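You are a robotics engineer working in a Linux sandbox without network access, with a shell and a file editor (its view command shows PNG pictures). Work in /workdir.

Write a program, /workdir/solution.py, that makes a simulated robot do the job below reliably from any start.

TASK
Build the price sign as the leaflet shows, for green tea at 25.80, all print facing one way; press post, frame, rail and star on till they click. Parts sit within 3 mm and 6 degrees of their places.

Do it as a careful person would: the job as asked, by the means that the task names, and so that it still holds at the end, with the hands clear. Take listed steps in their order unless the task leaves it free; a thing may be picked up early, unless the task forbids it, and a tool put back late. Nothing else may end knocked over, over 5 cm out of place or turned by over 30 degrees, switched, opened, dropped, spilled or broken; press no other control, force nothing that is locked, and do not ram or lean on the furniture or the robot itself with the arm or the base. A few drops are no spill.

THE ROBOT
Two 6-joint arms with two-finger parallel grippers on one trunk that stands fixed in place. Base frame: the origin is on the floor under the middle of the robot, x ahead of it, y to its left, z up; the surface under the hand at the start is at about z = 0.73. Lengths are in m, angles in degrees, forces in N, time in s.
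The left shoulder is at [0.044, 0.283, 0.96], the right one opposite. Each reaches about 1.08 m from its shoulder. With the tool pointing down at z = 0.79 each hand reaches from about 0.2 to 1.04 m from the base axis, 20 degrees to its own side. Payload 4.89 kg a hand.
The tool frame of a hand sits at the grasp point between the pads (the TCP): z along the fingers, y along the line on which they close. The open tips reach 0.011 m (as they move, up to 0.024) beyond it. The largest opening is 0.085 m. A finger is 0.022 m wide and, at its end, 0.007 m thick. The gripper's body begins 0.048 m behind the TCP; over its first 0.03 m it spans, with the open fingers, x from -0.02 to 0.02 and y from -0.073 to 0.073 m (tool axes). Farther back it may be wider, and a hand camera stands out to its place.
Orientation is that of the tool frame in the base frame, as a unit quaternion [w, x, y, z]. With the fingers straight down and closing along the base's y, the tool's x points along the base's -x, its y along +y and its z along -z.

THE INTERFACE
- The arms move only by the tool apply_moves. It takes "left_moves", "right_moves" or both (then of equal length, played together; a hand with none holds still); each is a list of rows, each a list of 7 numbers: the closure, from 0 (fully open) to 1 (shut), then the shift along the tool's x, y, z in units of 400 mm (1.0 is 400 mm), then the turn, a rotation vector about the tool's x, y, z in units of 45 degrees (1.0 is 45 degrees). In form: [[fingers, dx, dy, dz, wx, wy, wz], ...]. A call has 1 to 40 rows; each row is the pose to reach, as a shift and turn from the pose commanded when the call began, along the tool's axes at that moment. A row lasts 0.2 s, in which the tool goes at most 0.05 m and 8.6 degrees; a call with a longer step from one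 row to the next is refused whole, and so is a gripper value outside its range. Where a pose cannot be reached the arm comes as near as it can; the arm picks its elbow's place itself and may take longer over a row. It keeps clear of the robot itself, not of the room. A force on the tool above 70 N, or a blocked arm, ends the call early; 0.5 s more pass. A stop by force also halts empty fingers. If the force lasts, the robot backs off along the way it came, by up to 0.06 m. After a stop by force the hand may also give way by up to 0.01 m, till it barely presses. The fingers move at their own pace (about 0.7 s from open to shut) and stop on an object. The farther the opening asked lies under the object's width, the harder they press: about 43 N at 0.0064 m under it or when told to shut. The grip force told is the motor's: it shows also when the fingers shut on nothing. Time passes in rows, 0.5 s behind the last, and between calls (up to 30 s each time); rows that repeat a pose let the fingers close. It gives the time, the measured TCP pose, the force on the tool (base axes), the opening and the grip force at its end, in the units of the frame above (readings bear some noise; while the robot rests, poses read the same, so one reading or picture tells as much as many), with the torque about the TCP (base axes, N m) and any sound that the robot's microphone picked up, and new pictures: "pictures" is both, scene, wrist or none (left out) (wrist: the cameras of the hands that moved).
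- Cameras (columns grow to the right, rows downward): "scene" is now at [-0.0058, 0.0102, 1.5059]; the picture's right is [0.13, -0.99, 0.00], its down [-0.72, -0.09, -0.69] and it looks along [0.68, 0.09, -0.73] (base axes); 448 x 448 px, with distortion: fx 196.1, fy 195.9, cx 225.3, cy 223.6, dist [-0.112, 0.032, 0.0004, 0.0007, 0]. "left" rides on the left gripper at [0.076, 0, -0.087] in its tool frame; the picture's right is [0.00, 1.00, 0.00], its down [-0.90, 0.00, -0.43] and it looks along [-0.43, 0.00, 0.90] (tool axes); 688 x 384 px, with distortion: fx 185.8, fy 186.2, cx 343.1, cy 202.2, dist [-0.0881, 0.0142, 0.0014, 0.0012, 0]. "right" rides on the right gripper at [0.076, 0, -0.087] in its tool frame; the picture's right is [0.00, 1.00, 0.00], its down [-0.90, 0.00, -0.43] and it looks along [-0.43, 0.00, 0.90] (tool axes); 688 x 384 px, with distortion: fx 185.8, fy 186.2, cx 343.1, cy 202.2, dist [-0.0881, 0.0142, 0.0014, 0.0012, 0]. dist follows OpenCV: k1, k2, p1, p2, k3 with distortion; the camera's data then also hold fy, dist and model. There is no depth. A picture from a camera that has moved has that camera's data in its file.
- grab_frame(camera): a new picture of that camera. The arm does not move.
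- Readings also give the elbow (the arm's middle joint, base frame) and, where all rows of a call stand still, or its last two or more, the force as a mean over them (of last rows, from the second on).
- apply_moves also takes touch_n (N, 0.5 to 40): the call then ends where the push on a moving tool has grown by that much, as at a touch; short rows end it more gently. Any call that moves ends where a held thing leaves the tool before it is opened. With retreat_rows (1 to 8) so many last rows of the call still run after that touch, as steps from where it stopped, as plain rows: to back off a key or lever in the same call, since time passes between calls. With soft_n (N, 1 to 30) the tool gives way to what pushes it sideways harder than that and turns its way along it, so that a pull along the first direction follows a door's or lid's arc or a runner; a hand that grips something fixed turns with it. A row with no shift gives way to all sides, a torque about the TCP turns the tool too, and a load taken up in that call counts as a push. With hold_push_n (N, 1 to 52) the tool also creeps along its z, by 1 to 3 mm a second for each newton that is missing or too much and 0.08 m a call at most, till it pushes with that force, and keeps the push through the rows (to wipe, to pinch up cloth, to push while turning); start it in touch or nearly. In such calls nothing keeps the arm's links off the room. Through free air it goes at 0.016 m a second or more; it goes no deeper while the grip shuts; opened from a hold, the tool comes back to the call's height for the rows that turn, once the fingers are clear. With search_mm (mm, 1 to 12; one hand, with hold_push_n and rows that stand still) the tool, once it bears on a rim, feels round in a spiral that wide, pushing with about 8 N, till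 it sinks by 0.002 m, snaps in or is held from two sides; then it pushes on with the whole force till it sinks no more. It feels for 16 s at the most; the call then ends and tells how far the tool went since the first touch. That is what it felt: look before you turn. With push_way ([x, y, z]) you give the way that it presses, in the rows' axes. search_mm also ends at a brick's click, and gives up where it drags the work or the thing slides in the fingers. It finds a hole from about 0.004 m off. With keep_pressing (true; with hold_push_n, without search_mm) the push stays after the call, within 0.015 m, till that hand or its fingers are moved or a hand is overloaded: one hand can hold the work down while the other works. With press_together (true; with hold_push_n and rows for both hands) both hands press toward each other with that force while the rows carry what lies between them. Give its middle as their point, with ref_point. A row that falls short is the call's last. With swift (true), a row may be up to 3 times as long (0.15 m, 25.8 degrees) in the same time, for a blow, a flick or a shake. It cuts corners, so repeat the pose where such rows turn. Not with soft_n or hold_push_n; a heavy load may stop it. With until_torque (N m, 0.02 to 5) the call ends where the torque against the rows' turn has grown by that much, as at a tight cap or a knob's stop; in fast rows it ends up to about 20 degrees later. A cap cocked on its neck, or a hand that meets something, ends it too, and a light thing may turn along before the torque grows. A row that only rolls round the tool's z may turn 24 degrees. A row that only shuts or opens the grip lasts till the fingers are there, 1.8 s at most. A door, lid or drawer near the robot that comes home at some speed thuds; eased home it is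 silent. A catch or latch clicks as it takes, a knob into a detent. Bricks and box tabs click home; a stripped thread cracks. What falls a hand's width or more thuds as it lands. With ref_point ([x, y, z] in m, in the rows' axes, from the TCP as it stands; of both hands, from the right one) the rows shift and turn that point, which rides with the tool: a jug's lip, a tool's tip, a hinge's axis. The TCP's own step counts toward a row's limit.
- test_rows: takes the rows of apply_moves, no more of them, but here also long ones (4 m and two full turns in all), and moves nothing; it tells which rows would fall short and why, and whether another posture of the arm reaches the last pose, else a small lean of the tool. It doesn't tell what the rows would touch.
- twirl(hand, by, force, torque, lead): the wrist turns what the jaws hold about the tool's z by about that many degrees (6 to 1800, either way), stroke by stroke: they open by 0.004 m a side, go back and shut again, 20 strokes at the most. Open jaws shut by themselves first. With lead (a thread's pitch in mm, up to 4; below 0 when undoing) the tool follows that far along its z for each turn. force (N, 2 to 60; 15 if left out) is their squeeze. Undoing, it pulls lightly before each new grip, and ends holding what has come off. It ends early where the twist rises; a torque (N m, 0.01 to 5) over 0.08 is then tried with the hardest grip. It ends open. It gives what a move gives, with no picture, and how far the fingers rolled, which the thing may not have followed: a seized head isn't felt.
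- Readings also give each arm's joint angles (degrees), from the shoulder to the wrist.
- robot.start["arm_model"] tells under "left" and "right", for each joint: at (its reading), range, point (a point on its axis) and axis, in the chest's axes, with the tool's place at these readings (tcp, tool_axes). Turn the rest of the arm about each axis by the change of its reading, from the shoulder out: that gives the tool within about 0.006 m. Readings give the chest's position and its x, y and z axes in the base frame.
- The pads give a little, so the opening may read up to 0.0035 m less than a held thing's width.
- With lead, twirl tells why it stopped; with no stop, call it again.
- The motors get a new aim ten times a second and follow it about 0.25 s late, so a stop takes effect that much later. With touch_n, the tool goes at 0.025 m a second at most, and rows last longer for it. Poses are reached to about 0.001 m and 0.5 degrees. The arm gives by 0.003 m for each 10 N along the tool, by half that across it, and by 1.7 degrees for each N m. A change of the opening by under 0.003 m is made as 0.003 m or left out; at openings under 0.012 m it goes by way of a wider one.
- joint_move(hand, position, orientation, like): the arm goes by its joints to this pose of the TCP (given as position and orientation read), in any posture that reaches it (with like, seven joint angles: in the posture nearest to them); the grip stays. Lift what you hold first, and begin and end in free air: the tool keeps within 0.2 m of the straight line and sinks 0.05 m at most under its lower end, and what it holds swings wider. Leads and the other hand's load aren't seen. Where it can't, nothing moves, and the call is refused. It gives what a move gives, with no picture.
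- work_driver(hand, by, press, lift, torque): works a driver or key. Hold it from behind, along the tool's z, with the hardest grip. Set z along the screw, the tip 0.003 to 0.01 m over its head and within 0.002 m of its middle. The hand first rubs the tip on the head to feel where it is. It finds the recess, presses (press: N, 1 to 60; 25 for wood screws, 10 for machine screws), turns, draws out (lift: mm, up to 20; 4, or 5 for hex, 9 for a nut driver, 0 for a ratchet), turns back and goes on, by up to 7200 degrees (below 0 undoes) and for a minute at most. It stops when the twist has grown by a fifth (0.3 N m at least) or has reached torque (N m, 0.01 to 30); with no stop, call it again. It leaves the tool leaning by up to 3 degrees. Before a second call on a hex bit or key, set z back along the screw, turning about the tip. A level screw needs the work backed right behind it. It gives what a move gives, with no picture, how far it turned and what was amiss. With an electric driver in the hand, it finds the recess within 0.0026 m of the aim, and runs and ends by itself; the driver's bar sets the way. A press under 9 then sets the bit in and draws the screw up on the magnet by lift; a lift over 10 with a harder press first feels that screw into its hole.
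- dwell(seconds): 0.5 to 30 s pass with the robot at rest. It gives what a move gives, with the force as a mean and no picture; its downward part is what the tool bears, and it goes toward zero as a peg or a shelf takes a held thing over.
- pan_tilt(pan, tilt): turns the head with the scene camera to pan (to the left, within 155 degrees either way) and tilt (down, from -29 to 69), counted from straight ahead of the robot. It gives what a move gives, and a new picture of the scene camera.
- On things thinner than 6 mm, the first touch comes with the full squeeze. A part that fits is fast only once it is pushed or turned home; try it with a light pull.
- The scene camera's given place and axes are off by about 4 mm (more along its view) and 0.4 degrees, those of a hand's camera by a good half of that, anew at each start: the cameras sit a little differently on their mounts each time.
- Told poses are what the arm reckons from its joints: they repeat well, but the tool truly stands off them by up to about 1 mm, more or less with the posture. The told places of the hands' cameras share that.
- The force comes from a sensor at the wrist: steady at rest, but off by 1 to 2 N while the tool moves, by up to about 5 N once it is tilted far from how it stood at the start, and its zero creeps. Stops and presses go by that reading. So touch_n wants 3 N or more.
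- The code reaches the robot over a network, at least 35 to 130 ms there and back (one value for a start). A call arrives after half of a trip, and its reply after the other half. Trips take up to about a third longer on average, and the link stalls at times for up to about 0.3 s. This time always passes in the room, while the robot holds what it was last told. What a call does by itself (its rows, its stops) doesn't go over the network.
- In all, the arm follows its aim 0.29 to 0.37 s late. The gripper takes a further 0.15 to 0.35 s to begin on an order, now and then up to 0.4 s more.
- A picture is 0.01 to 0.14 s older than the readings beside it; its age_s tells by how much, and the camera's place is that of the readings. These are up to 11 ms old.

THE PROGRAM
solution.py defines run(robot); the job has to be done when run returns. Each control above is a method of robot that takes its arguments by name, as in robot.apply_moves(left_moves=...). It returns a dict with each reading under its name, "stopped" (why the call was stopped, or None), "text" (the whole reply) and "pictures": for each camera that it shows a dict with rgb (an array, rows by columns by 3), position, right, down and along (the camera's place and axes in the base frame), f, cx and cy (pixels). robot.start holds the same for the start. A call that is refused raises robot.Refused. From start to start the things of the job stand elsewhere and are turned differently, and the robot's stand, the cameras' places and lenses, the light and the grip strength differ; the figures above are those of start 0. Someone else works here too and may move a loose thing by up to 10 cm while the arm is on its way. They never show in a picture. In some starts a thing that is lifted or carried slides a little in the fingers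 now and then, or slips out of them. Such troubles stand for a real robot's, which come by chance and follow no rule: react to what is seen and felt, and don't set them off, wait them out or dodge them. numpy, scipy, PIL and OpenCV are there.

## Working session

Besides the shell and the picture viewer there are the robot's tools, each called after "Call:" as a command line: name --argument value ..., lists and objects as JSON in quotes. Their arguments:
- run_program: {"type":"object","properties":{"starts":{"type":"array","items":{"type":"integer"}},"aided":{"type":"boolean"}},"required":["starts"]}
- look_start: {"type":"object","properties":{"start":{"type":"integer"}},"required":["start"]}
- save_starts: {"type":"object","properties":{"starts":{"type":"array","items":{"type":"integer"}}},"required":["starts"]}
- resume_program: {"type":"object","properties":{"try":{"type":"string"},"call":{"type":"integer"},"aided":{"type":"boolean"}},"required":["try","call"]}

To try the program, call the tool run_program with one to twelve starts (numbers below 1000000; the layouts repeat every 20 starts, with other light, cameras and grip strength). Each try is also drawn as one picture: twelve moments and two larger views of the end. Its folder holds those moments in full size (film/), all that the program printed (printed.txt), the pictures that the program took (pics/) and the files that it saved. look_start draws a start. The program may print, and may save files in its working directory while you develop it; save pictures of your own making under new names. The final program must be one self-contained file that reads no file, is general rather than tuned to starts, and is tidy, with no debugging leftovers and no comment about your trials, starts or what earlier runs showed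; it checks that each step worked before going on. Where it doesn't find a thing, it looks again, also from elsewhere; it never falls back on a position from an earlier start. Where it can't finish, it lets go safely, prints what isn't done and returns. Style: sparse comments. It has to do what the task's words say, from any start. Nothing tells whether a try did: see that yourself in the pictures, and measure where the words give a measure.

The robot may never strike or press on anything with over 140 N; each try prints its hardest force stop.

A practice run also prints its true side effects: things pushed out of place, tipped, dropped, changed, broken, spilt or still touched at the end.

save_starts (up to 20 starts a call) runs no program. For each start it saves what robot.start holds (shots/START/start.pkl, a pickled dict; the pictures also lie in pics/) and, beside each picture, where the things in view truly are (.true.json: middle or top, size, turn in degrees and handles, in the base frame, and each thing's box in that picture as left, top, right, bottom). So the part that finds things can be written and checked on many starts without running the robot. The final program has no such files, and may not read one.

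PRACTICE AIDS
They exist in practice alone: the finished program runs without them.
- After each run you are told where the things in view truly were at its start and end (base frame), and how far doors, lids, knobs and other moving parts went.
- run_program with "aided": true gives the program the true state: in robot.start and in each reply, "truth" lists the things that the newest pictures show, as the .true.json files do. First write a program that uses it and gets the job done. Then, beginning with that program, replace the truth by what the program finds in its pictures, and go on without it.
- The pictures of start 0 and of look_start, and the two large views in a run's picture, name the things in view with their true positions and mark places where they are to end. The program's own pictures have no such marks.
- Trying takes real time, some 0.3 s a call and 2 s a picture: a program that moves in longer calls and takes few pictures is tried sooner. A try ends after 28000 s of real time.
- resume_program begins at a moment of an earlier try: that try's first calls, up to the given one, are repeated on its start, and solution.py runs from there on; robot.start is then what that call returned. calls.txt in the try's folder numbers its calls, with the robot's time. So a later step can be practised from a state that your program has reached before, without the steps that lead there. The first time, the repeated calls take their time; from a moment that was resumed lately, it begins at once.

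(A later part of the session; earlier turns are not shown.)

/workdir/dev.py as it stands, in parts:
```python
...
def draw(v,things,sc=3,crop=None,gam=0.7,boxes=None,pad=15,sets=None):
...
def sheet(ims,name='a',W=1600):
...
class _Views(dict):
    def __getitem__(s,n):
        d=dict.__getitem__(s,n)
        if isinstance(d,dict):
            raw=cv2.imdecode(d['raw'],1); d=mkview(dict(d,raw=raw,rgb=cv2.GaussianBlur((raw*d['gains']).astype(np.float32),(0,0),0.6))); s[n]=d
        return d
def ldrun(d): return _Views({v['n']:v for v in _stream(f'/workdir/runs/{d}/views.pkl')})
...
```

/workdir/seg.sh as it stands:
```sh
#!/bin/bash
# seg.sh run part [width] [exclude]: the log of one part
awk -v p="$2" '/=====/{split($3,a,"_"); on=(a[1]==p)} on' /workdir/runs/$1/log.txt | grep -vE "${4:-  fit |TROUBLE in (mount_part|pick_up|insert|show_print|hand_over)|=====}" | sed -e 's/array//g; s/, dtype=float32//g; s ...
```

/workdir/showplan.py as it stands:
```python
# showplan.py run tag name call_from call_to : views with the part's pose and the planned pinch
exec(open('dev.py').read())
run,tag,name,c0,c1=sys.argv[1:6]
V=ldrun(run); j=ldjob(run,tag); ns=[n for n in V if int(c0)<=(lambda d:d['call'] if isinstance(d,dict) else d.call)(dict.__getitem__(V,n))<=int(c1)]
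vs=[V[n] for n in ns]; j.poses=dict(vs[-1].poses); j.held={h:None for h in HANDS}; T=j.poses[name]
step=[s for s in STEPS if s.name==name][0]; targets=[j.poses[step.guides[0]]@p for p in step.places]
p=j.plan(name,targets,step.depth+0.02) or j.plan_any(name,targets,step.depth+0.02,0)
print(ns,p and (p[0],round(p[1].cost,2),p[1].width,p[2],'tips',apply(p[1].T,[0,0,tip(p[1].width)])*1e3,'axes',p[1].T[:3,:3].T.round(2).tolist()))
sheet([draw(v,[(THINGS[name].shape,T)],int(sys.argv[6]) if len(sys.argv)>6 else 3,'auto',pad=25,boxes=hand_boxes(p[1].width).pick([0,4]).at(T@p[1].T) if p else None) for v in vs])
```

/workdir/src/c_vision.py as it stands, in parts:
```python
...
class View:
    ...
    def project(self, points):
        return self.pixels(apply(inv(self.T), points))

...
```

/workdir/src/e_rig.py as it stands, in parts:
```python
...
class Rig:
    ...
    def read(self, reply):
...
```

View /workdir/v/a.png

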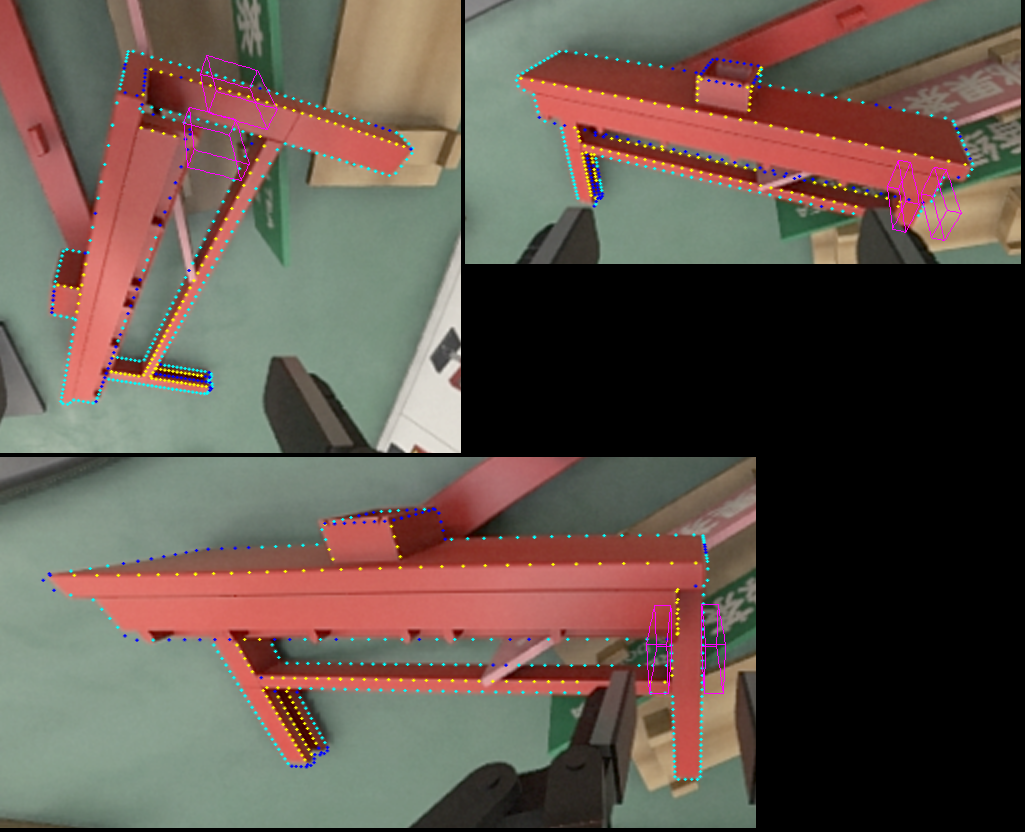

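```bash
cd /workdir; export OMP_NUM_THREADS=1; sed -n '148,153p' runs/016_start14/calls.txt | cut -c1-260; python3 showplan.py 016_start14 frame_1 frame 140 149 2; cp v/a.png v/b.png;  ./seg.sh 016_start11 frame | grep -E "TROUB|took" | head -8; python3 showplan.py 016_start11 frame_2 frame 166 175 2
```

```text
148 316.1 s grab_frame
149 317.1 s apply_moves
150 318.9 s apply_moves
151 319.7 s apply_moves
152 321.3 s apply_moves
153 327.0 s apply_moves
[38, 39, 40] ('left', np.float64(0.74), np.float64(0.014299999999999993), np.float64(0.0343), 'tips', array([-120.65  ,   16.4   ,   56.1759]), 'axes', [[0.0, -0.0, -1.0], [-1.0, -0.0, -0.0], [0.0, 1.0, -0.0]])
[135] took frame left cost 0.00 open 35 width 15.9 [ 0.4 -0.3 -0.3]
[141] TROUBLE in travel the frame has left the left hand
[156] TROUBLE in close_up the frame is not where it was
[176] TROUBLE in pinch the grip on the frame missed
[195] TROUBLE in pinch the grip on the frame missed
[214] TROUBLE in pinch the grip on the frame missed
[235] TROUBLE in pinch the grip on the frame missed
[256] TROUBLE in pinch the grip on the frame missed
[48, 49, 50] ('left', np.float64(0.74), np.float64(0.014299999999999993), np.float64(0.0343), 'tips', array([-120.65  ,   16.4   ,   56.1759]), 'axes', [[0.0, -0.0, -1.0], [-1.0, -0.0, -0.0], [0.0, 1.0, -0.0]])
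```

View /workdir/v/b.png

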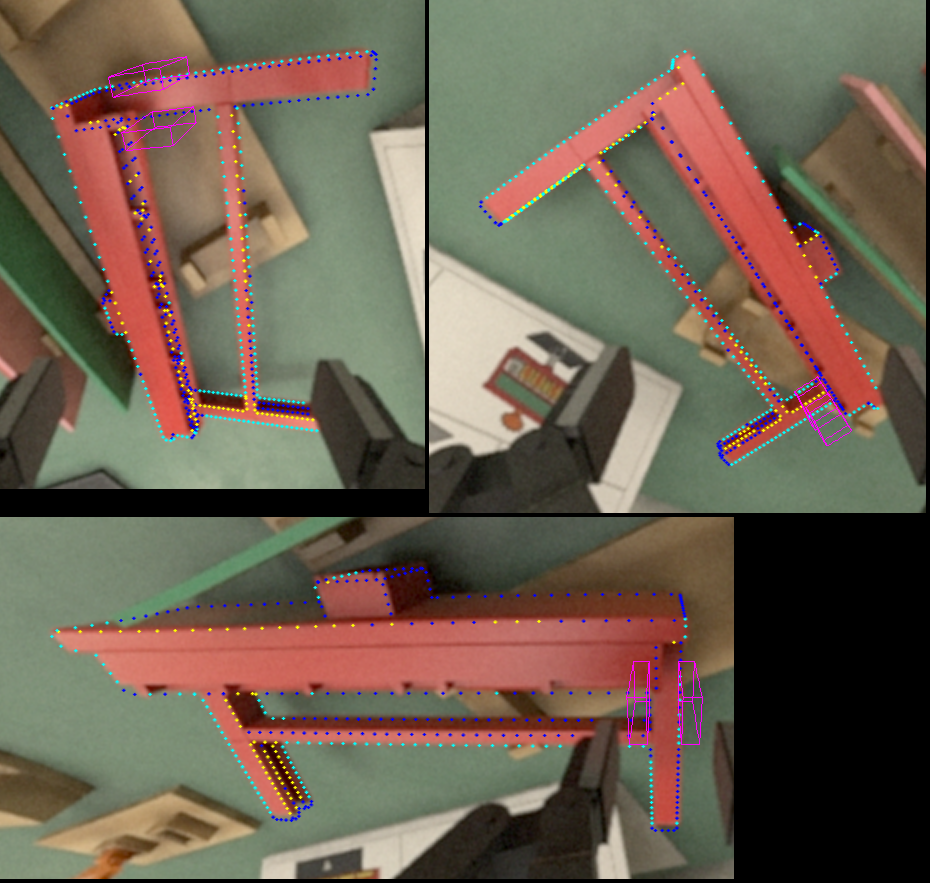

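```bash
cd /workdir; for k in "1 ." "1 2" "1 8"; do set -- $k; echo "#### $k"; ./seg.sh 016_start$1 $2 190 "  fit |TROUBLE in (mount_part|pick_up|insert)|=====|TRUTH|search tile" | awk '/DELIB/{on=1} on' | head -17; done
```

```text
#### 1 .
[162] DELIBERATE DROP . [ 0.47 -0.08  0.87]
[165] TROUBLE in travel the . has left the right hand
[176] search . [0.31 0.27 0.57 0.55 0.59 0.6  0.54 0.59] [499.1 -83.7 737.7] yaw -146.2 lean 77.4 truth [0.492, -0.086, 0.741] -169.0
[176] found again . stray [499.1 -83.7 737.7] yaw -146.2 lean 77.4 truth [0.492, -0.086, 0.741] -169.0
[182] refit . 0.63 [497.  -82.8 735.7] yaw -153.8 lean 80.2 truth [0.492, -0.086, 0.741] -169.0
[182] print . True [([-0.14,  0.21]), ([0., 0.]), ([0., 0.]), ([0., 0.])]
[192] search . [1.12 1.11 0.39 0.37 0.36 0.36 0.09 0.1 ] [494.  -84.8 736.3] yaw -163.6 lean 99.5 truth [0.492, -0.086, 0.741] -169.0
[192] found again . stray [494.  -84.8 736.3] yaw -163.6 lean 99.5 truth [0.492, -0.086, 0.741] -169.0
[198] refit . 0.70 [493.  -85.4 737.9] yaw -167.6 lean 96.8 truth [0.492, -0.086, 0.741] -169.0
[198] print . True [([0.24, 0.18]), ([-0.38, -0.3 ]), ([0., 0.]), ([0., 0.])]
[206] search . [1.14 1.15 1.13 1.13 1.11 1.11 1.14 1.13] [491.6 -86.1 742.3] yaw -169.3 lean 90.6 truth [0.492, -0.086, 0.741] -169.0
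[206] found again . stray [491.6 -86.1 742.3] yaw -169.3 lean 90.6 truth [0.492, -0.086, 0.741] -169.0
[212] refit . 0.83 [491.6 -86.  742.4] yaw -169.6 lean 89.7 truth [0.492, -0.086, 0.741] -169.0
[212] print . True [([0.29, 0.22]), ([-0.32, -0.29]), ([0., 0.]), ([0., 0.])]
[223] search . [1.08 1.07 0.07 0.12 0.1  0.11 0.05 0.07] [492.3 -86.2 741.5] yaw -169.5 lean 90.3 truth [0.492, -0.086, 0.741] -169.0
[223] found again . stray [492.3 -86.2 741.5] yaw -169.5 lean 90.3 truth [0.492, -0.086, 0.741] -169.0
[229] refit . 0.61 [492.2 -86.1 741.6] yaw -169.3 lean 89.4 truth [0.492, -0.086, 0.741] -169.0
#### 1 2
[271] DELIBERATE DROP 2 [ 0.53 -0.    0.96]
[272]    reply {} None [] {'heard': 'thud, thud'}
[274] TROUBLE in travel the 2 has left the right hand
[286] search 2 [0.43 0.27 1.3  1.29 1.29 1.28 1.23 1.13] [710.2  58.8 734.1] yaw -63.0 lean 89.3 truth [0.709, 0.059, 0.733] -63.0
[286] found again 2 stray [710.2  58.8 734.1] yaw -63.0 lean 89.3 truth [0.709, 0.059, 0.733] -63.0
[291] refit 2 0.76 [709.7  58.9 733.2] yaw -63.2 lean 90.0 truth [0.709, 0.059, 0.733] -63.0
[291] print 2 False [([0., 0.]), ([0., 0.]), ([-0.12, -0.11]), ([-0.12, -0.14])]
[294] refit 2 0.74 [709.7  59.  733.2] yaw -63.2 lean 90.0 truth [0.709, 0.059, 0.733] -63.0
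[297] took 2 left cost 0.81 open 58 width 38.0 [ 0.3 -0.8  0.9]
[298] met left None tool [0.71 0.06 0.79] z [ 0.01 -0.   -1.  ]
[298] met left None tool [0.71 0.06 0.79] z [ 0.01 -0.   -1.  ]
[298] TROUBLE in show_print the print on the 2 cannot be read
[298] met left None tool [0.71 0.06 0.79] z [ 0.01 -0.   -1.  ]
[298] met left None tool [0.71 0.06 0.79] z [ 0.01 -0.   -1.  ]
[298] TROUBLE in show_print the print on the 2 cannot be read
[298] met left None tool [0.71 0.06 0.79] z [ 0.01 -0.   -1.  ]
[298] met left None tool [0.71 0.06 0.79] z [ 0.01 -0.   -1.  ]
#### 1 8
[340] DELIBERATE DROP 8 [ 0.46 -0.02  0.87]
[341]    reply {} None [] {'heard': 'thud'}
[343] TROUBLE in travel the 8 has left the right hand
[355] search 8 [ 0.41  0.33 -0.54 -0.55 -0.54 -0.61 -0.66 -0.67] None
[366] search 8 [ 0.42  0.3  -0.72 -0.76 -0.75 -0.72 -0.81 -0.82] None
[380] search 8 [ 0.47  0.3  -0.49 -0.48 -0.55 -0.49 -0.37 -0.43] [470.2 -95.2 769.5] yaw -93.3 lean 7.8 truth [0.471, -0.028, 0.733] -130.0
[380] found again 8 known [470.2 -95.2 769.5] yaw -93.3 lean 7.8 truth [0.471, -0.028, 0.733] -130.0
[382] refit 8 0.00 [470.2 -95.2 769.5] yaw -93.3 lean 7.8 truth [0.471, -0.028, 0.733] -130.0
[382] TROUBLE in close_up the 8 is not where it was
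[393] search 8 [ 0.44  0.49 -0.6  -0.58 -0.59 -0.61 -0.64 -0.67] [ 471.7 -100.2  768.5] yaw -92.1 lean 9.4 truth [0.471, -0.028, 0.733] -130.0
[393] found again 8 known [ 471.7 -100.2  768.5] yaw -92.1 lean 9.4 truth [0.471, -0.028, 0.733] -130.0
[397] refit 8 0.00 [ 471.7 -100.2  768.5] yaw -92.1 lean 9.4 truth [0.471, -0.028, 0.733] -130.0
[397] TROUBLE in close_up the 8 is not where it was
[405] search 8 [0.4  0.55 1.47 1.48 1.48 1.48 1.45 1.45] [470.6 -27.8 734.9] yaw 49.6 lean 89.5 truth [0.471, -0.028, 0.733] -130.0
[405] found again 8 stray [470.6 -27.8 734.9] yaw 49.6 lean 89.5 truth [0.471, -0.028, 0.733] -130.0
[411] refit 8 0.77 [471.5 -28.5 733.1] yaw 49.7 lean 90.0 truth [0.471, -0.028, 0.733] -130.0
[411] print 8 True [([0.67, 0.59]), ([0.23, 0.26]), ([0., 0.]), ([0., 0.])]
```

```bash
cd /workdir; X="  fit |TROUBLE in (mount_part|pick_up|insert)|=====|TRUTH|search tile|found again"; ./seg.sh 016_start1 8 150 "$X" | tail -22 | head -8;  for k in "8 ." "8 8" "8 yuan" "16 star"; do set -- $k; echo "#### $k"; ./seg.sh 016_start$1 $2 170 "$X" | awk '/DELIB/{on=1} on' | head -11; done
```

```text
[411] refit 8 0.77 [471.5 -28.5 733.1] yaw 49.7 lean 90.0 truth [0.471, -0.028, 0.733] -130.0
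[411] print 8 True [([0.67, 0.59]), ([0.23, 0.26]), ([0., 0.]), ([0., 0.])]
[414] refit 8 0.76 [471.3 -28.5 733.2] yaw -130.2 lean 90.0 truth [0.471, -0.028, 0.733] -130.0
[417] took 8 right cost 1.72 open 49 width 38.0 [ 0.8 -0.4  0.1]
[420] met right 0 tool [ 0.61 -0.02  1.  ] z [ 0.53  0.61 -0.6 ]
[423] refit 8 0.75 [620.6   0.1 981.4] yaw 143.7 lean 117.5 truth [0.621, 0.0, 0.981] 144.0
[425] refit 8 0.77 [620.6   0.2 981.4] yaw 143.8 lean 117.6 truth [0.621, 0.0, 0.981] 144.0
[428] took 8 left cost 0.45 open 26 width 6.0 [-0.6  3.1 -0.4]
#### 8 .
[210] DELIBERATE DROP . [ 0.5  -0.08  0.88]
[211]    reply {} None [] {'heard': 'thud'}
[213] TROUBLE in travel the . has left the right hand
[224] search . [0.51 0.45 1.43 1.37 1.47 1.43 1.44 1.46] [500.7  -9.7 735.2] yaw 178.6 lean 91.0 truth [0.501, -0.012, 0.733] 179.0
[228] refit . 0.43 [501.1 -11.7 733.1] yaw 179.1 lean 90.0 truth [0.501, -0.012, 0.733] 179.0
[228] print . False [([0., 0.]), ([0., 0.]), ([-0.12, -0.12]), ([-0.12, -0.12])]
[231] refit . 0.56 [501.2 -11.8 733.1] yaw 179.1 lean 90.0 truth [0.501, -0.012, 0.733] 179.0
[234] took . right cost 1.02 open 34 width 14.1 [-0.1 -0.7  0.3]
[235] met right None tool [ 0.5  -0.03  0.79] z [-0. -0. -1.]
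[235] met right None tool [ 0.5  -0.03  0.79] z [-0. -0. -1.]
[235] TROUBLE in show_print the print on the . cannot be read
#### 8 8
[345] DELIBERATE DROP 8 [ 0.48 -0.07  0.82]
[346]    reply {} None [] {'heard': 'thud'}
[348] TROUBLE in travel the 8 has left the right hand
[359] search 8 [ 0.4   0.38 -1.22 -1.23 -1.26 -1.33 -1.21 -1.22] None
[369] search 8 [ 0.41  0.37 -1.34 -1.35 -1.37 -1.33 -1.34 -1.39] None
[383] search 8 [ 0.39  0.34 -1.07 -1.06 -1.08 -1.1  -1.09 -1.1 ] None
[383] TROUBLE in find_again the 8 is lost
[383] TROUBLE in find_again the 8 is lost
[392] search 8 [ 0.37  0.34 -1.04 -1.08 -1.03 -1.03 -1.07 -1.05] None
[403] search 8 [ 0.41  0.35 -0.38 -0.39 -0.36 -0.33 -0.45 -0.39] None
[417] search 8 [ 0.37  0.35 -0.39 -0.37 -0.44 -0.45 -0.49 -0.49] None
#### 8 yuan
[550] DELIBERATE DROP yuan [0.37 0.07 0.95]
[552]    reply {'seconds': 1.0} None [] {'heard': 'thud'}
[553] TROUBLE in travel the yuan has left the right hand
[564] search yuan [ 0.35  0.27 -1.98 -1.98 -1.99 -1.94 -1.99 -1.95  1.43  1.42  1.41  1.41  1.09  1.09] [495.5 231.3 742.1] yaw -71.6 lean 74.7 truth [0.495, 0.23, 0.742]
[569] refit yuan 0.78 [494.8 230.4 742.1] yaw -71.9 lean 74.6 truth [0.495, 0.23, 0.742] -72.0
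[569] print yuan False [([0., 0.]), ([0., 0.]), ([-0.39, -0.15]), ([-0.24, -0.12])]
[572] refit yuan 0.80 [494.8 230.7 742.5] yaw -71.8 lean 74.9 truth [0.495, 0.23, 0.742] -72.0
[575] took yuan left cost 1.02 open 55 width 35.2 [-0.5  1.  -0.3]
[576] met left None tool [0.49 0.23 0.78] z [-0.27 -0.01 -0.96]
[576] met left None tool [0.49 0.23 0.78] z [-0.27 -0.01 -0.96]
[576] TROUBLE in show_print the print on the yuan cannot be read
#### 16 star
[619] DELIBERATE DROP star [ 0.62 -0.17  0.88]
[620]    reply {} None [] {'heard': 'thud'}
[622] TROUBLE in travel the star has left the right hand
[632] search star rack [1.08 1.28 0.54 0.42 0.54 0.34 0.46] [ 695.8 -215.   741.9] yaw -90.0 lean 0.1 truth [0.695, -0.215, 0.742] -90.0
[632] search star [0.28 0.28 0.37 0.33 0.36 0.36 0.3  0.31 0.13 0.12 0.04 0.06 0.05 0.04] None
[641] search star rack [1.08 1.3  0.54 0.62 0.37 0.37 0.52] [ 695.7 -215.2  742. ] yaw -89.9 lean 0.2 truth [0.695, -0.215, 0.742] -90.0
[641] search star [ 0.33  0.28  0.39  0.34  0.36  0.37  0.28  0.3   0.01  0.04 -0.05 -0.03  0.    0.  ] None
[655] search star rack [1.09 1.3  0.44 0.52 0.7  0.39 0.64] [ 695.7 -215.3  742.1] yaw -89.9 lean 0.2 truth [0.695, -0.215, 0.742] -90.0
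[655] search star [0.32 0.27 0.44 0.42 0.4  0.42 0.27 0.28 0.56 0.6  0.2  0.14 0.09 0.07] [ 645.1 -243.8  741. ] yaw -146.0 lean 85.2 truth [0.645, -0.243, 0.741] 34.0
[659] refit star 0.54 [ 644.9 -243.7  741.4] yaw -145.9 lean 85.2 truth [0.645, -0.243, 0.741] 34.0
[659] print star False [([0., 0.]), ([-0.13, -0.14])]
```

```bash
cd /workdir; export OMP_NUM_THREADS=1
cat > lost.py <<'E'
# lost.py run tag name c0 c1 x y z : crops of the search views round the true place
exec(open('dev.py').read())
def calls(V,c0,c1): return [n for n in V if c0<=(lambda d:d['call'] if isinstance(d,dict) else d.call)(dict.__getitem__(V,n))<=c1]
def crops(run,c0,c1,p,r=45,sc=3):
    V=ldrun(run); ims=[]
    for n in calls(V,c0,c1):
        v=V[n]; u=v.project(np.array([p]))[0]; u=np.clip(u,r,v.size-r); ims.append(draw(v,[],sc,[u[0]-r,u[1]-r,u[0]+r,u[1]+r]))
    return ims
if __name__=='__main__':
    sheet(crops('016_start1',344,355,[.471,-.028,.733])+crops('016_start1',177,182,[.492,-.086,.741])+crops('016_start8',349,359,[.478,-.068,.76])+crops('016_start16',623,632,[.645,-.243,.741])+crops('016_start16',656,659,[.645,-.243,.741],r=45),W=1650)
E
python3 lost.py
```

```text
(no output)
```

View /workdir/v/a.png

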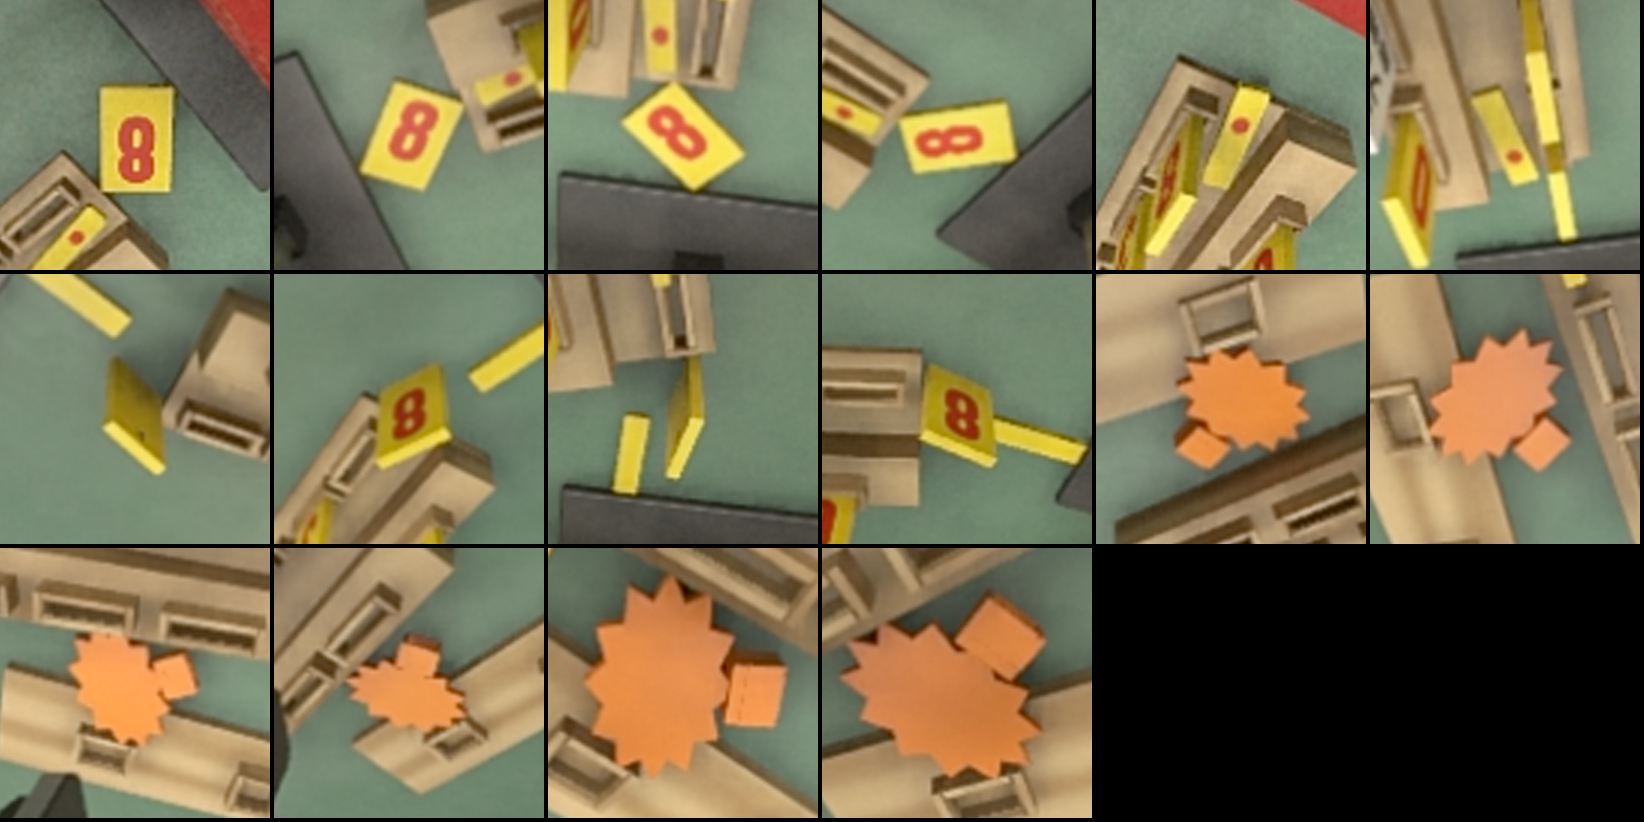

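```bash
cd /workdir && ls && wc -l src/*.py && cat build.sh
```

```text
build.sh
cl17.npy
dbg.py
dev.py
ed.py
fr.pkl
geo.py
lg.sh
lib0.py
lost.py
mkstate.py
mont.py
pics
pv.py
runs
seg.sh
shots
showplan.py
solution.py
src
st.pkl
start0
t1.py
t2.py
t3.py
t4.py
t5.py
t6.py
t7.py
tab.py
v
view.py
  181 src/a_geom.py
  136 src/b_parts.py
  385 src/c_vision.py
   87 src/d_arm.py
  287 src/e_rig.py
  279 src/f_bench.py
  557 src/g_job.py
   12 src/z_main.py
 1924 total
#!/bin/bash
# build.sh final | build.sh [state.pkl]
cd /workdir
cat src/[a-z]_*.py > solution.py
[ "$1" = final ] && exit
python3 - "$1" >> solution.py <<'P'
import sys,zlib,base64,pickle
f=sys.argv[1]
print('\nRESUME=%r'%(base64.b64encode(zlib.compress(open(f,'rb').read())).decode() if f else ''))
import os
print('DROPS=%r; SEED=%s; GOON=%r'%(os.environ.get('DROPS','').split(),os.environ.get('SEED',0),bool(os.environ.get('DROPS'))))
if f: print('call',pickle.load(open(f,'rb'))[0],file=sys.stderr)
P
cat dbg.py >> solution.py
```

```bash
cd /workdir && cat src/a_geom.py src/b_parts.py
```

```text
"""Builds the price sign: post, frame, six tiles, green tea card, rail and star on the foot."""
import itertools

import cv2
import numpy as np
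from scipy import ndimage
from scipy.optimize import linear_sum_assignment
from scipy.spatial import ConvexHull
from scipy.spatial.transform import Rotation

MM = 0.001
HANDS = ("left", "right")
OTHER = {"left": "right", "right": "left"}
SIDE = {"left": 1.0, "right": -1.0}
TABLE = 0.73


# ---------------------------------------------------------------- poses

def pose(p=(0, 0, 0), R=None):
    T = np.eye(4)
    T[:3, 3] = p
    if R is not None:
        T[:3, :3] = R
    return T


def shift(x=0.0, y=0.0, z=0.0):
    return pose((x, y, z))


def turn(axis, degrees):
    return pose(R=Rotation.from_euler(axis, degrees, degrees=True).as_matrix())


def twist(v):
    return pose(v[:3], cv2.Rodrigues(np.array(v[3:6], float))[0])


def untwist(T):
    return np.r_[T[:3, 3], Rotation.from_matrix(T[:3, :3]).as_rotvec()]


def inv(T):
    return pose(-T[:3, :3].T @ T[:3, 3], T[:3, :3].T)


def apply(T, points):
    return np.asarray(points) @ T[:3, :3].T + T[:3, 3]


def heading(T):
    return np.degrees(np.arctan2(T[1, 0], T[0, 0]))


def lean(T):
    return np.degrees(np.arccos(np.clip(T[2, 2], -1, 1)))


def apart(A, B):
    v = untwist(inv(A) @ B)
    return np.linalg.norm(v[:3]), np.degrees(np.linalg.norm(v[3:]))


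def close(A, B, distance, angle):
    return bool(np.all(np.array(apart(A, B)) < (distance, angle)))


def unit(v):
    return v / (np.linalg.norm(v, axis=-1, keepdims=True) + 1e-12)


def cheapest(options):
    """These tuples by their first entry, without the endless ones."""
    return sorted((o for o in options if np.isfinite(o[0])), key=lambda o: o[0])


def wrap(degrees):
    return (degrees + 180) % 360 - 180


DOWN = turn("y", 180)


# ---------------------------------------------------------------- shapes

class Boxes:
    """A set of oriented boxes."""

    def __init__(self, centres=(), halves=(), axes=None):
        self.c = np.array(centres, float).reshape(-1, 3)
        self.h = np.array(halves, float).reshape(-1, 3)
        self.R = np.tile(np.eye(3), (len(self.c), 1, 1)) if axes is None else np.array(axes).reshape(-1, 3, 3)

    @staticmethod
    def spans(rows):
        a = np.sort(np.array([r[:6] for r in rows], float).reshape(-1, 3, 2), axis=2) * MM
        return Boxes(a.mean(2), (a[:, :, 1] - a[:, :, 0]) / 2)

    @staticmethod
    def join(sets):
        sets = [Boxes()] + list(sets)
        return Boxes(*(np.concatenate([getattr(s, k) for s in sets]) for k in "chR"))

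    def at(self, T):
        return Boxes(apply(T, self.c), self.h, T[:3, :3] @ self.R)

    def pick(self, keep):
        return Boxes(self.c[keep], self.h[keep], self.R[keep])

    def grown(self, by):
        return Boxes(self.c, self.h + by, self.R)

    def distance(self, points):
        """Signed distance of each point to the nearest box."""
        if not len(self.c):
            return np.full(len(points), 9.0)
        q = np.abs((points[None] - self.c[:, None]) @ self.R) - self.h[:, None]
        return (np.linalg.norm(np.maximum(q, 0), axis=2) + np.minimum(q.max(2), 0)).min(0)

    def hits(self, eye, points):
        """Where each ray from the eye first meets a box, as a share of the way to its point."""
        if not len(self.c):
            return np.full(len(points), np.inf)
        o = (eye - self.c)[:, None] @ self.R
        d = (points - eye)[None] @ self.R
        d = 1 / np.where(np.abs(d) < 1e-12, 1e-12, d)
        a, b = (-self.h[:, None] - o) * d, (self.h[:, None] - o) * d
        near, far = np.minimum(a, b).max(2), np.maximum(a, b).min(2)
        return np.where((near <= far) & (near > 0), near, np.inf).min(0)

    def near(self, point, radius):
        return self.pick(np.linalg.norm(self.c - point, axis=1) < radius + np.linalg.norm(self.h, axis=1))

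    def skin(self, step):
        """Points on the boxes' faces, about a step apart."""
        out = []
        for c, h, R in zip(self.c, self.h, self.R):
            g = np.stack(np.meshgrid(*(np.linspace(-1, 1, int(np.ceil(2 * k / step)) + 1) for k in h)), -1)
            g = g.reshape(-1, 3)
            out.append(c + (g[np.abs(g).max(1) > 0.999] * h) @ R.T)
        return np.concatenate(out)


class Shape:
    """A part as coloured boxes (mm), with points along the edges that a camera can see."""

    def __init__(self, rows, outlines=(), step=4.0):
        self.boxes = Boxes.spans(rows)
        self.colours = np.array([r[6] for r in rows])
        found = []
        for c, h, colour in zip(self.boxes.c, self.boxes.h, self.colours):
            if colour == "unseen":
                continue
            same = self.boxes.pick(self.colours == colour)
            for k in range(3):
                t, u, v = np.roll(np.eye(3), -k, axis=0)
                for n1, n2 in ((u, v), (u, -v), (-u, v), (-u, -v)):
                    p = self._along(c + h * (n1 + n2 - t), c + h * (n1 + n2 + t), step)
                    free = np.all([same.distance(p + 1e-4 * n) > 0 for n in (n1 - n2, n2 - n1, n1 + n2)], axis=0)
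                    found += [(q, t, n1, n2, colour) for q in p[free]]
        for corners, normal, colour, flat in outlines:
            corners, normal = np.array(corners) * MM, np.array(normal, float)
            following = np.roll(corners, -1, axis=0)
            sense = np.sign(np.cross(corners, following).sum(0) @ normal)
            for a, b in zip(corners, following):
                t = unit(b - a)
                side = sense * np.cross(t, normal)
                other = unit(normal + 0.2 * side) if flat else side
                found += [(q, t, normal, other, colour) for q in self._along(a, b, step / 2)]
        self.p, self.t, self.n1, self.n2, self.tint = (np.array(x) for x in zip(*found))

    @staticmethod
    def _along(a, b, step):
        length = np.linalg.norm(b - a) / MM
        n = int(np.clip(round(length / step), 2, 32)) if length > 3.5 else 0
        return a + (b - a) * ((np.arange(n) + 0.5) / max(n, 1))[:, None]


def mirrored(rows):
    return rows + [(-r[0], -r[1], *r[2:]) for r in rows]


# ---------------------------------------------------------------- the things (mm; x along, -y to the front, z up)

PRICE = ("2", "5", ".", "8", "0", "yuan")
TILE_WIDTH = {".": 14.0, "yuan": 35.0}
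TILE_EDGES = np.cumsum([0] + [TILE_WIDTH.get(mark, 38.0) + 5.2 for mark in PRICE])
TILE_EDGES -= TILE_EDGES[-1] / 2
FACING = (-135, -45)
REDS, GREYS = {"red", "orange", "pink"}, {"black", "metal", "white", "paper"}
LOOKS = {"red": REDS, "orange": REDS, "pink": REDS, "yellow": {"yellow", "red"}, "black": GREYS, "metal": GREYS,
         "white": GREYS | {"bright"}, "paper": REDS | GREYS | {"bright", "yellow", "green", "wood"}}
RACKS = {"card": "card rack", "star": "star rack", "frame": "frame rest", **{mark: "tile rack" for mark in PRICE}}
RACK_SLOTS = [(-108, -28, 8, None), (-54, -28, 8, None), (0, -28, 8, "."), (54, -28, 8, None), (108, -28, 8, None),
              (-87, 28, 30, None), (-29, 28, 30, "yuan"), (29, 28, 30, None), (87, 28, 30, None)]


def mm(x=0.0, y=0.0, z=0.0):
    return shift(x * MM, y * MM, z * MM)


def tile_row(mark, x=0.0, y=0.0, z=0.0):
    half = TILE_WIDTH.get(mark, 38.0) / 2
    return x - half, x + half, y - 3, y + 3, z, z + 60, "white" if mark == "yuan" else "yellow"


def pocket(x, y, z, half_x, half_y, height):
    a, b = half_x - 3, half_y - 3
    return [(x + x0, x + x1, y + y0, y + y1, z, z + height, "unseen") for x0, x1, y0, y1 in (
        (-half_x, half_x, -half_y, -b), (-half_x, half_x, b, half_y), (-half_x, -a, -b, b), (a, half_x, -b, b))]


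def star_outline(y):
    angle = np.radians(np.arange(-60, 241, 15))
    size = np.where(np.arange(len(angle)) % 2, 0.8, 1.0)
    return np.c_[39.0 * size * np.cos(angle), np.full(len(angle), y), 40.5 + 25.3 * size * np.sin(angle)]


class Thing:
    """Something on the table: its shape, the colours to search it by and the heights it may stand at."""

    def __init__(self, shape, colours, heights=(0,), headings=(-180, 180), solid=None):
        self.shape, self.colours, self.headings = shape, colours, headings
        self.solid = Boxes.spans(solid) if solid else shape.boxes
        self.stances = [mm(z=h) for h in heights]
        self.skin = self.solid.skin(0.008)
        self.looks = set().union(*(LOOKS.get(colour, {colour}) for colour in shape.colours))
        corners = self.solid.skin(1.0)
        self.facets = np.unique(ConvexHull(corners).equations.round(5), axis=0)
        middle = pose((corners.min(0) + corners.max(0)) / 2)
        flips = [np.eye(4)] + [middle @ turn(axis, 180) @ inv(middle) for axis in "yzx"]
        self.flips = [F for F in flips if self.solid.distance(apply(F, corners)).max() < 0.001]

    def at_rest(self, T):
        """The pose next to T in which the thing rests evenly on the table or in its rack, if there is one."""
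        centre = self.skin.mean(0)
        planes = [(S[2, :3], S[2, 3]) for S in self.stances]
        planes += sorted(((-f[:3], -f[3]) for f in self.facets), key=lambda plane: -T[2, :3] @ plane[0])
        for normal, offset in planes:
            up = T[:3, :3] @ normal
            rise = TABLE + normal @ centre + offset - apply(T, centre)[2]
            if up[2] > np.cos(np.radians(5)) and abs(rise) < 0.0045:
                pivot = pose(apply(T, centre))
                return shift(z=rise) @ pivot @ twist([0, 0, 0, *np.cross(up, (0, 0, 1))]) @ inv(pivot) @ T
        return None


def tile_rack(slots):
    """The rack with tiles in these slots."""
    rows = [(-140, 140, -45, 45, 0, 8, "wood"), (-140, 140, 10, 45, 8, 30, "wood")]
    for x, y, z, mark in RACK_SLOTS:
        rows += pocket(x, y, z, TILE_WIDTH.get(mark, 38.0) / 2 + 5, 8, 14)
    shape = Shape(rows + [tile_row(mark, x, y, z) for x, y, z, mark in slots])
    return Thing(shape, {"yellow": 0.6, "wood": 0.4} if slots else {"wood": 1.0}, headings=FACING)


def make_things():
    arrow = ([(-10, -36, 12.2), (10, -36, 12.2), (0, -53, 12.2)], (0, 0, 1), "white", True)
    frame = mirrored([(113.5, 127.8, 6.4, 21.6, 22, 87, "red"), (121.3, 127.8, 6.4, 21.6, 87, 146, "red"),
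                      (113.5, 121.3, 6.4, 11.3, 87, 146, "red"), (113.5, 121.3, 16.7, 21.6, 87, 146, "red"),
                      (114.3, 117.3, -19.7, -12.3, 22, 42.3, "red")])
    frame += [(-127.8, 127.8, -22.7, 22.7, 14, 22, "red"), (-113.5, 113.5, 6.4, 21.6, 80.6, 87, "red"),
              (-117.3, 117.3, -22.7, -19.7, 22, 42.3, "red"), (-117.3, 117.3, -12.3, -9.3, 22, 42.3, "red"),
              (-14.5, 14.5, -14.5, 14.5, -1, 14, "red")]
    frame += [(x - 1.5, x + 1.5, -19.7, -12.3, 22, 42.3, "red") for x in TILE_EDGES[1:-1]]
    star = [(-11.7, 11.7, -6.3, 6.3, 0, 15, "orange"), (-29, 29, -2.9, 2.9, 29, 52, "unseen"),
            (-17, 17, -2.9, 2.9, 15, 60, "unseen")]
    card = (-120, 120, -2, 2, 0, 56)
    sheet = [(-210, 210, 0, 1, 0, 297, "paper")]
    things = {
        "foot": Thing(Shape([(-89.8, 89.8, -59.8, 59.8, 2, 10.3, "black"), (-15.4, 15.4, -15.4, 15.4, 10.3, 33, "unseen")],
                            [arrow]), {"black": 1.0}, solid=[(-90, 90, -60, 60, 0, 12), (-15.4, 15.4, -15.4, 15.4, 12, 33)]),
        "post": Thing(Shape([(-10, 10, -10, 10, 0, 61, "metal"), (-10, 10, -10, 10, 61, 75, "red")], step=3),
                      {"red": 0.6, "metal": 0.4}),
        "frame": Thing(Shape(frame), {"red": 1.0}, (0, 10)),
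        "card": Thing(Shape([(*card, "green")]), {"green": 1.0}, (8,), FACING),
        "rail": Thing(Shape([(-131.4, 131.4, -11.5, 11.5, 0, 15.7, "red"), (-8, 8, -3, 3, 15.7, 27, "red")]),
                      {"red": 1.0}, headings=(-180, 0)),
        "star": Thing(Shape(star, [(star_outline(y), (0, np.sign(y), 0), "orange", False) for y in (-3, 3)]),
                      {"orange": 1.0}, (10,), FACING,
                      solid=star[:1] + [(-38, 38, -3, 3, 28, 53), (-20, 20, -3, 3, 18, 65)]),
        "full rack": tile_rack(RACK_SLOTS),
        "tile rack": tile_rack([]),
        "card rack": Thing(Shape([(-100, 100, -40, 40, 0, 8, "wood"), (-120, 120, -27, -23, 8, 64, "pink")] + mirrored(
            [(58, 82, y, y + 7, 8, 24, "unseen") for y in (-35, -22, 15, 28)])),
            {"pink": 0.7, "wood": 0.3}, headings=FACING),
        "star rack": Thing(Shape([(-100, 100, -35, 35, 0, 10, "wood")] + pocket(-58, 0, 10, 15, 15, 14)
                                 + pocket(35, 0, 10, 16.5, 11, 12)), {"wood": 1.0}, headings=FACING),
        "frame rest": Thing(Shape([(-110, 110, -45, 45, 0, 10, "wood")] + mirrored(
            [(70, 90, -24, 24, 10, 22, "unseen"), (70, 90, -32, -25, 10, 34, "unseen"),
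             (70, 90, 25, 32, 10, 34, "unseen")])), {"wood": 1.0}, headings=FACING),
        "leaflet": Thing(Shape(sheet, step=8), {"paper": 1.0}, headings=FACING,
                         solid=[(-210, 210, 0, 20, 0, 297)]),
    }
    things["leaflet"].stances = [mm(z=4) @ turn("x", -30)]
    things["frame"].stances += [mm(z=8) @ turn("y", a) for a in (-10, 10)]
    things["post"].stances = [mm(z=h) @ turn("y", a) @ mm(z=-37.5) for h, a in (
        (10, 90), (20, 90), (20, 72), (20, 108), (40, 90), (37.5, 0), (37.5, 180))]
    for mark in PRICE + ("3", "6", "9"):
        row = tile_row(mark)
        things[mark] = Thing(Shape([row], step=2.5), {row[6]: 1.0}, ())
    return things


def front(y, face, patch):
    """Points all over a part's front, and which of them lie in its printed patch. Both are spans in x and z."""
    x, z = (a.ravel() for a in np.meshgrid(np.linspace(*face[:2], 40), np.linspace(*face[2:], 40)))
    printed = (x > patch[0]) & (x < patch[1]) & (z > patch[2]) & (z < patch[3])
    return np.c_[x, np.full(len(x), y), z] * MM, printed


THINGS = make_things()
FRONTS = {**{mark: front(-3, (-15, 15, 3, 57), (-11, 11, 14, 55)) for mark in PRICE},
          ".": front(-3, (-4.5, 4.5, 3, 57), (-5, 5, 14, 25)),
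          "card": front(-2, (-115, 115, 4, 52), (-102, 13, 9, 46)),
          "star": front(-3, (-24, 24, 26, 55), (-18, 18, 30, 51))}
```

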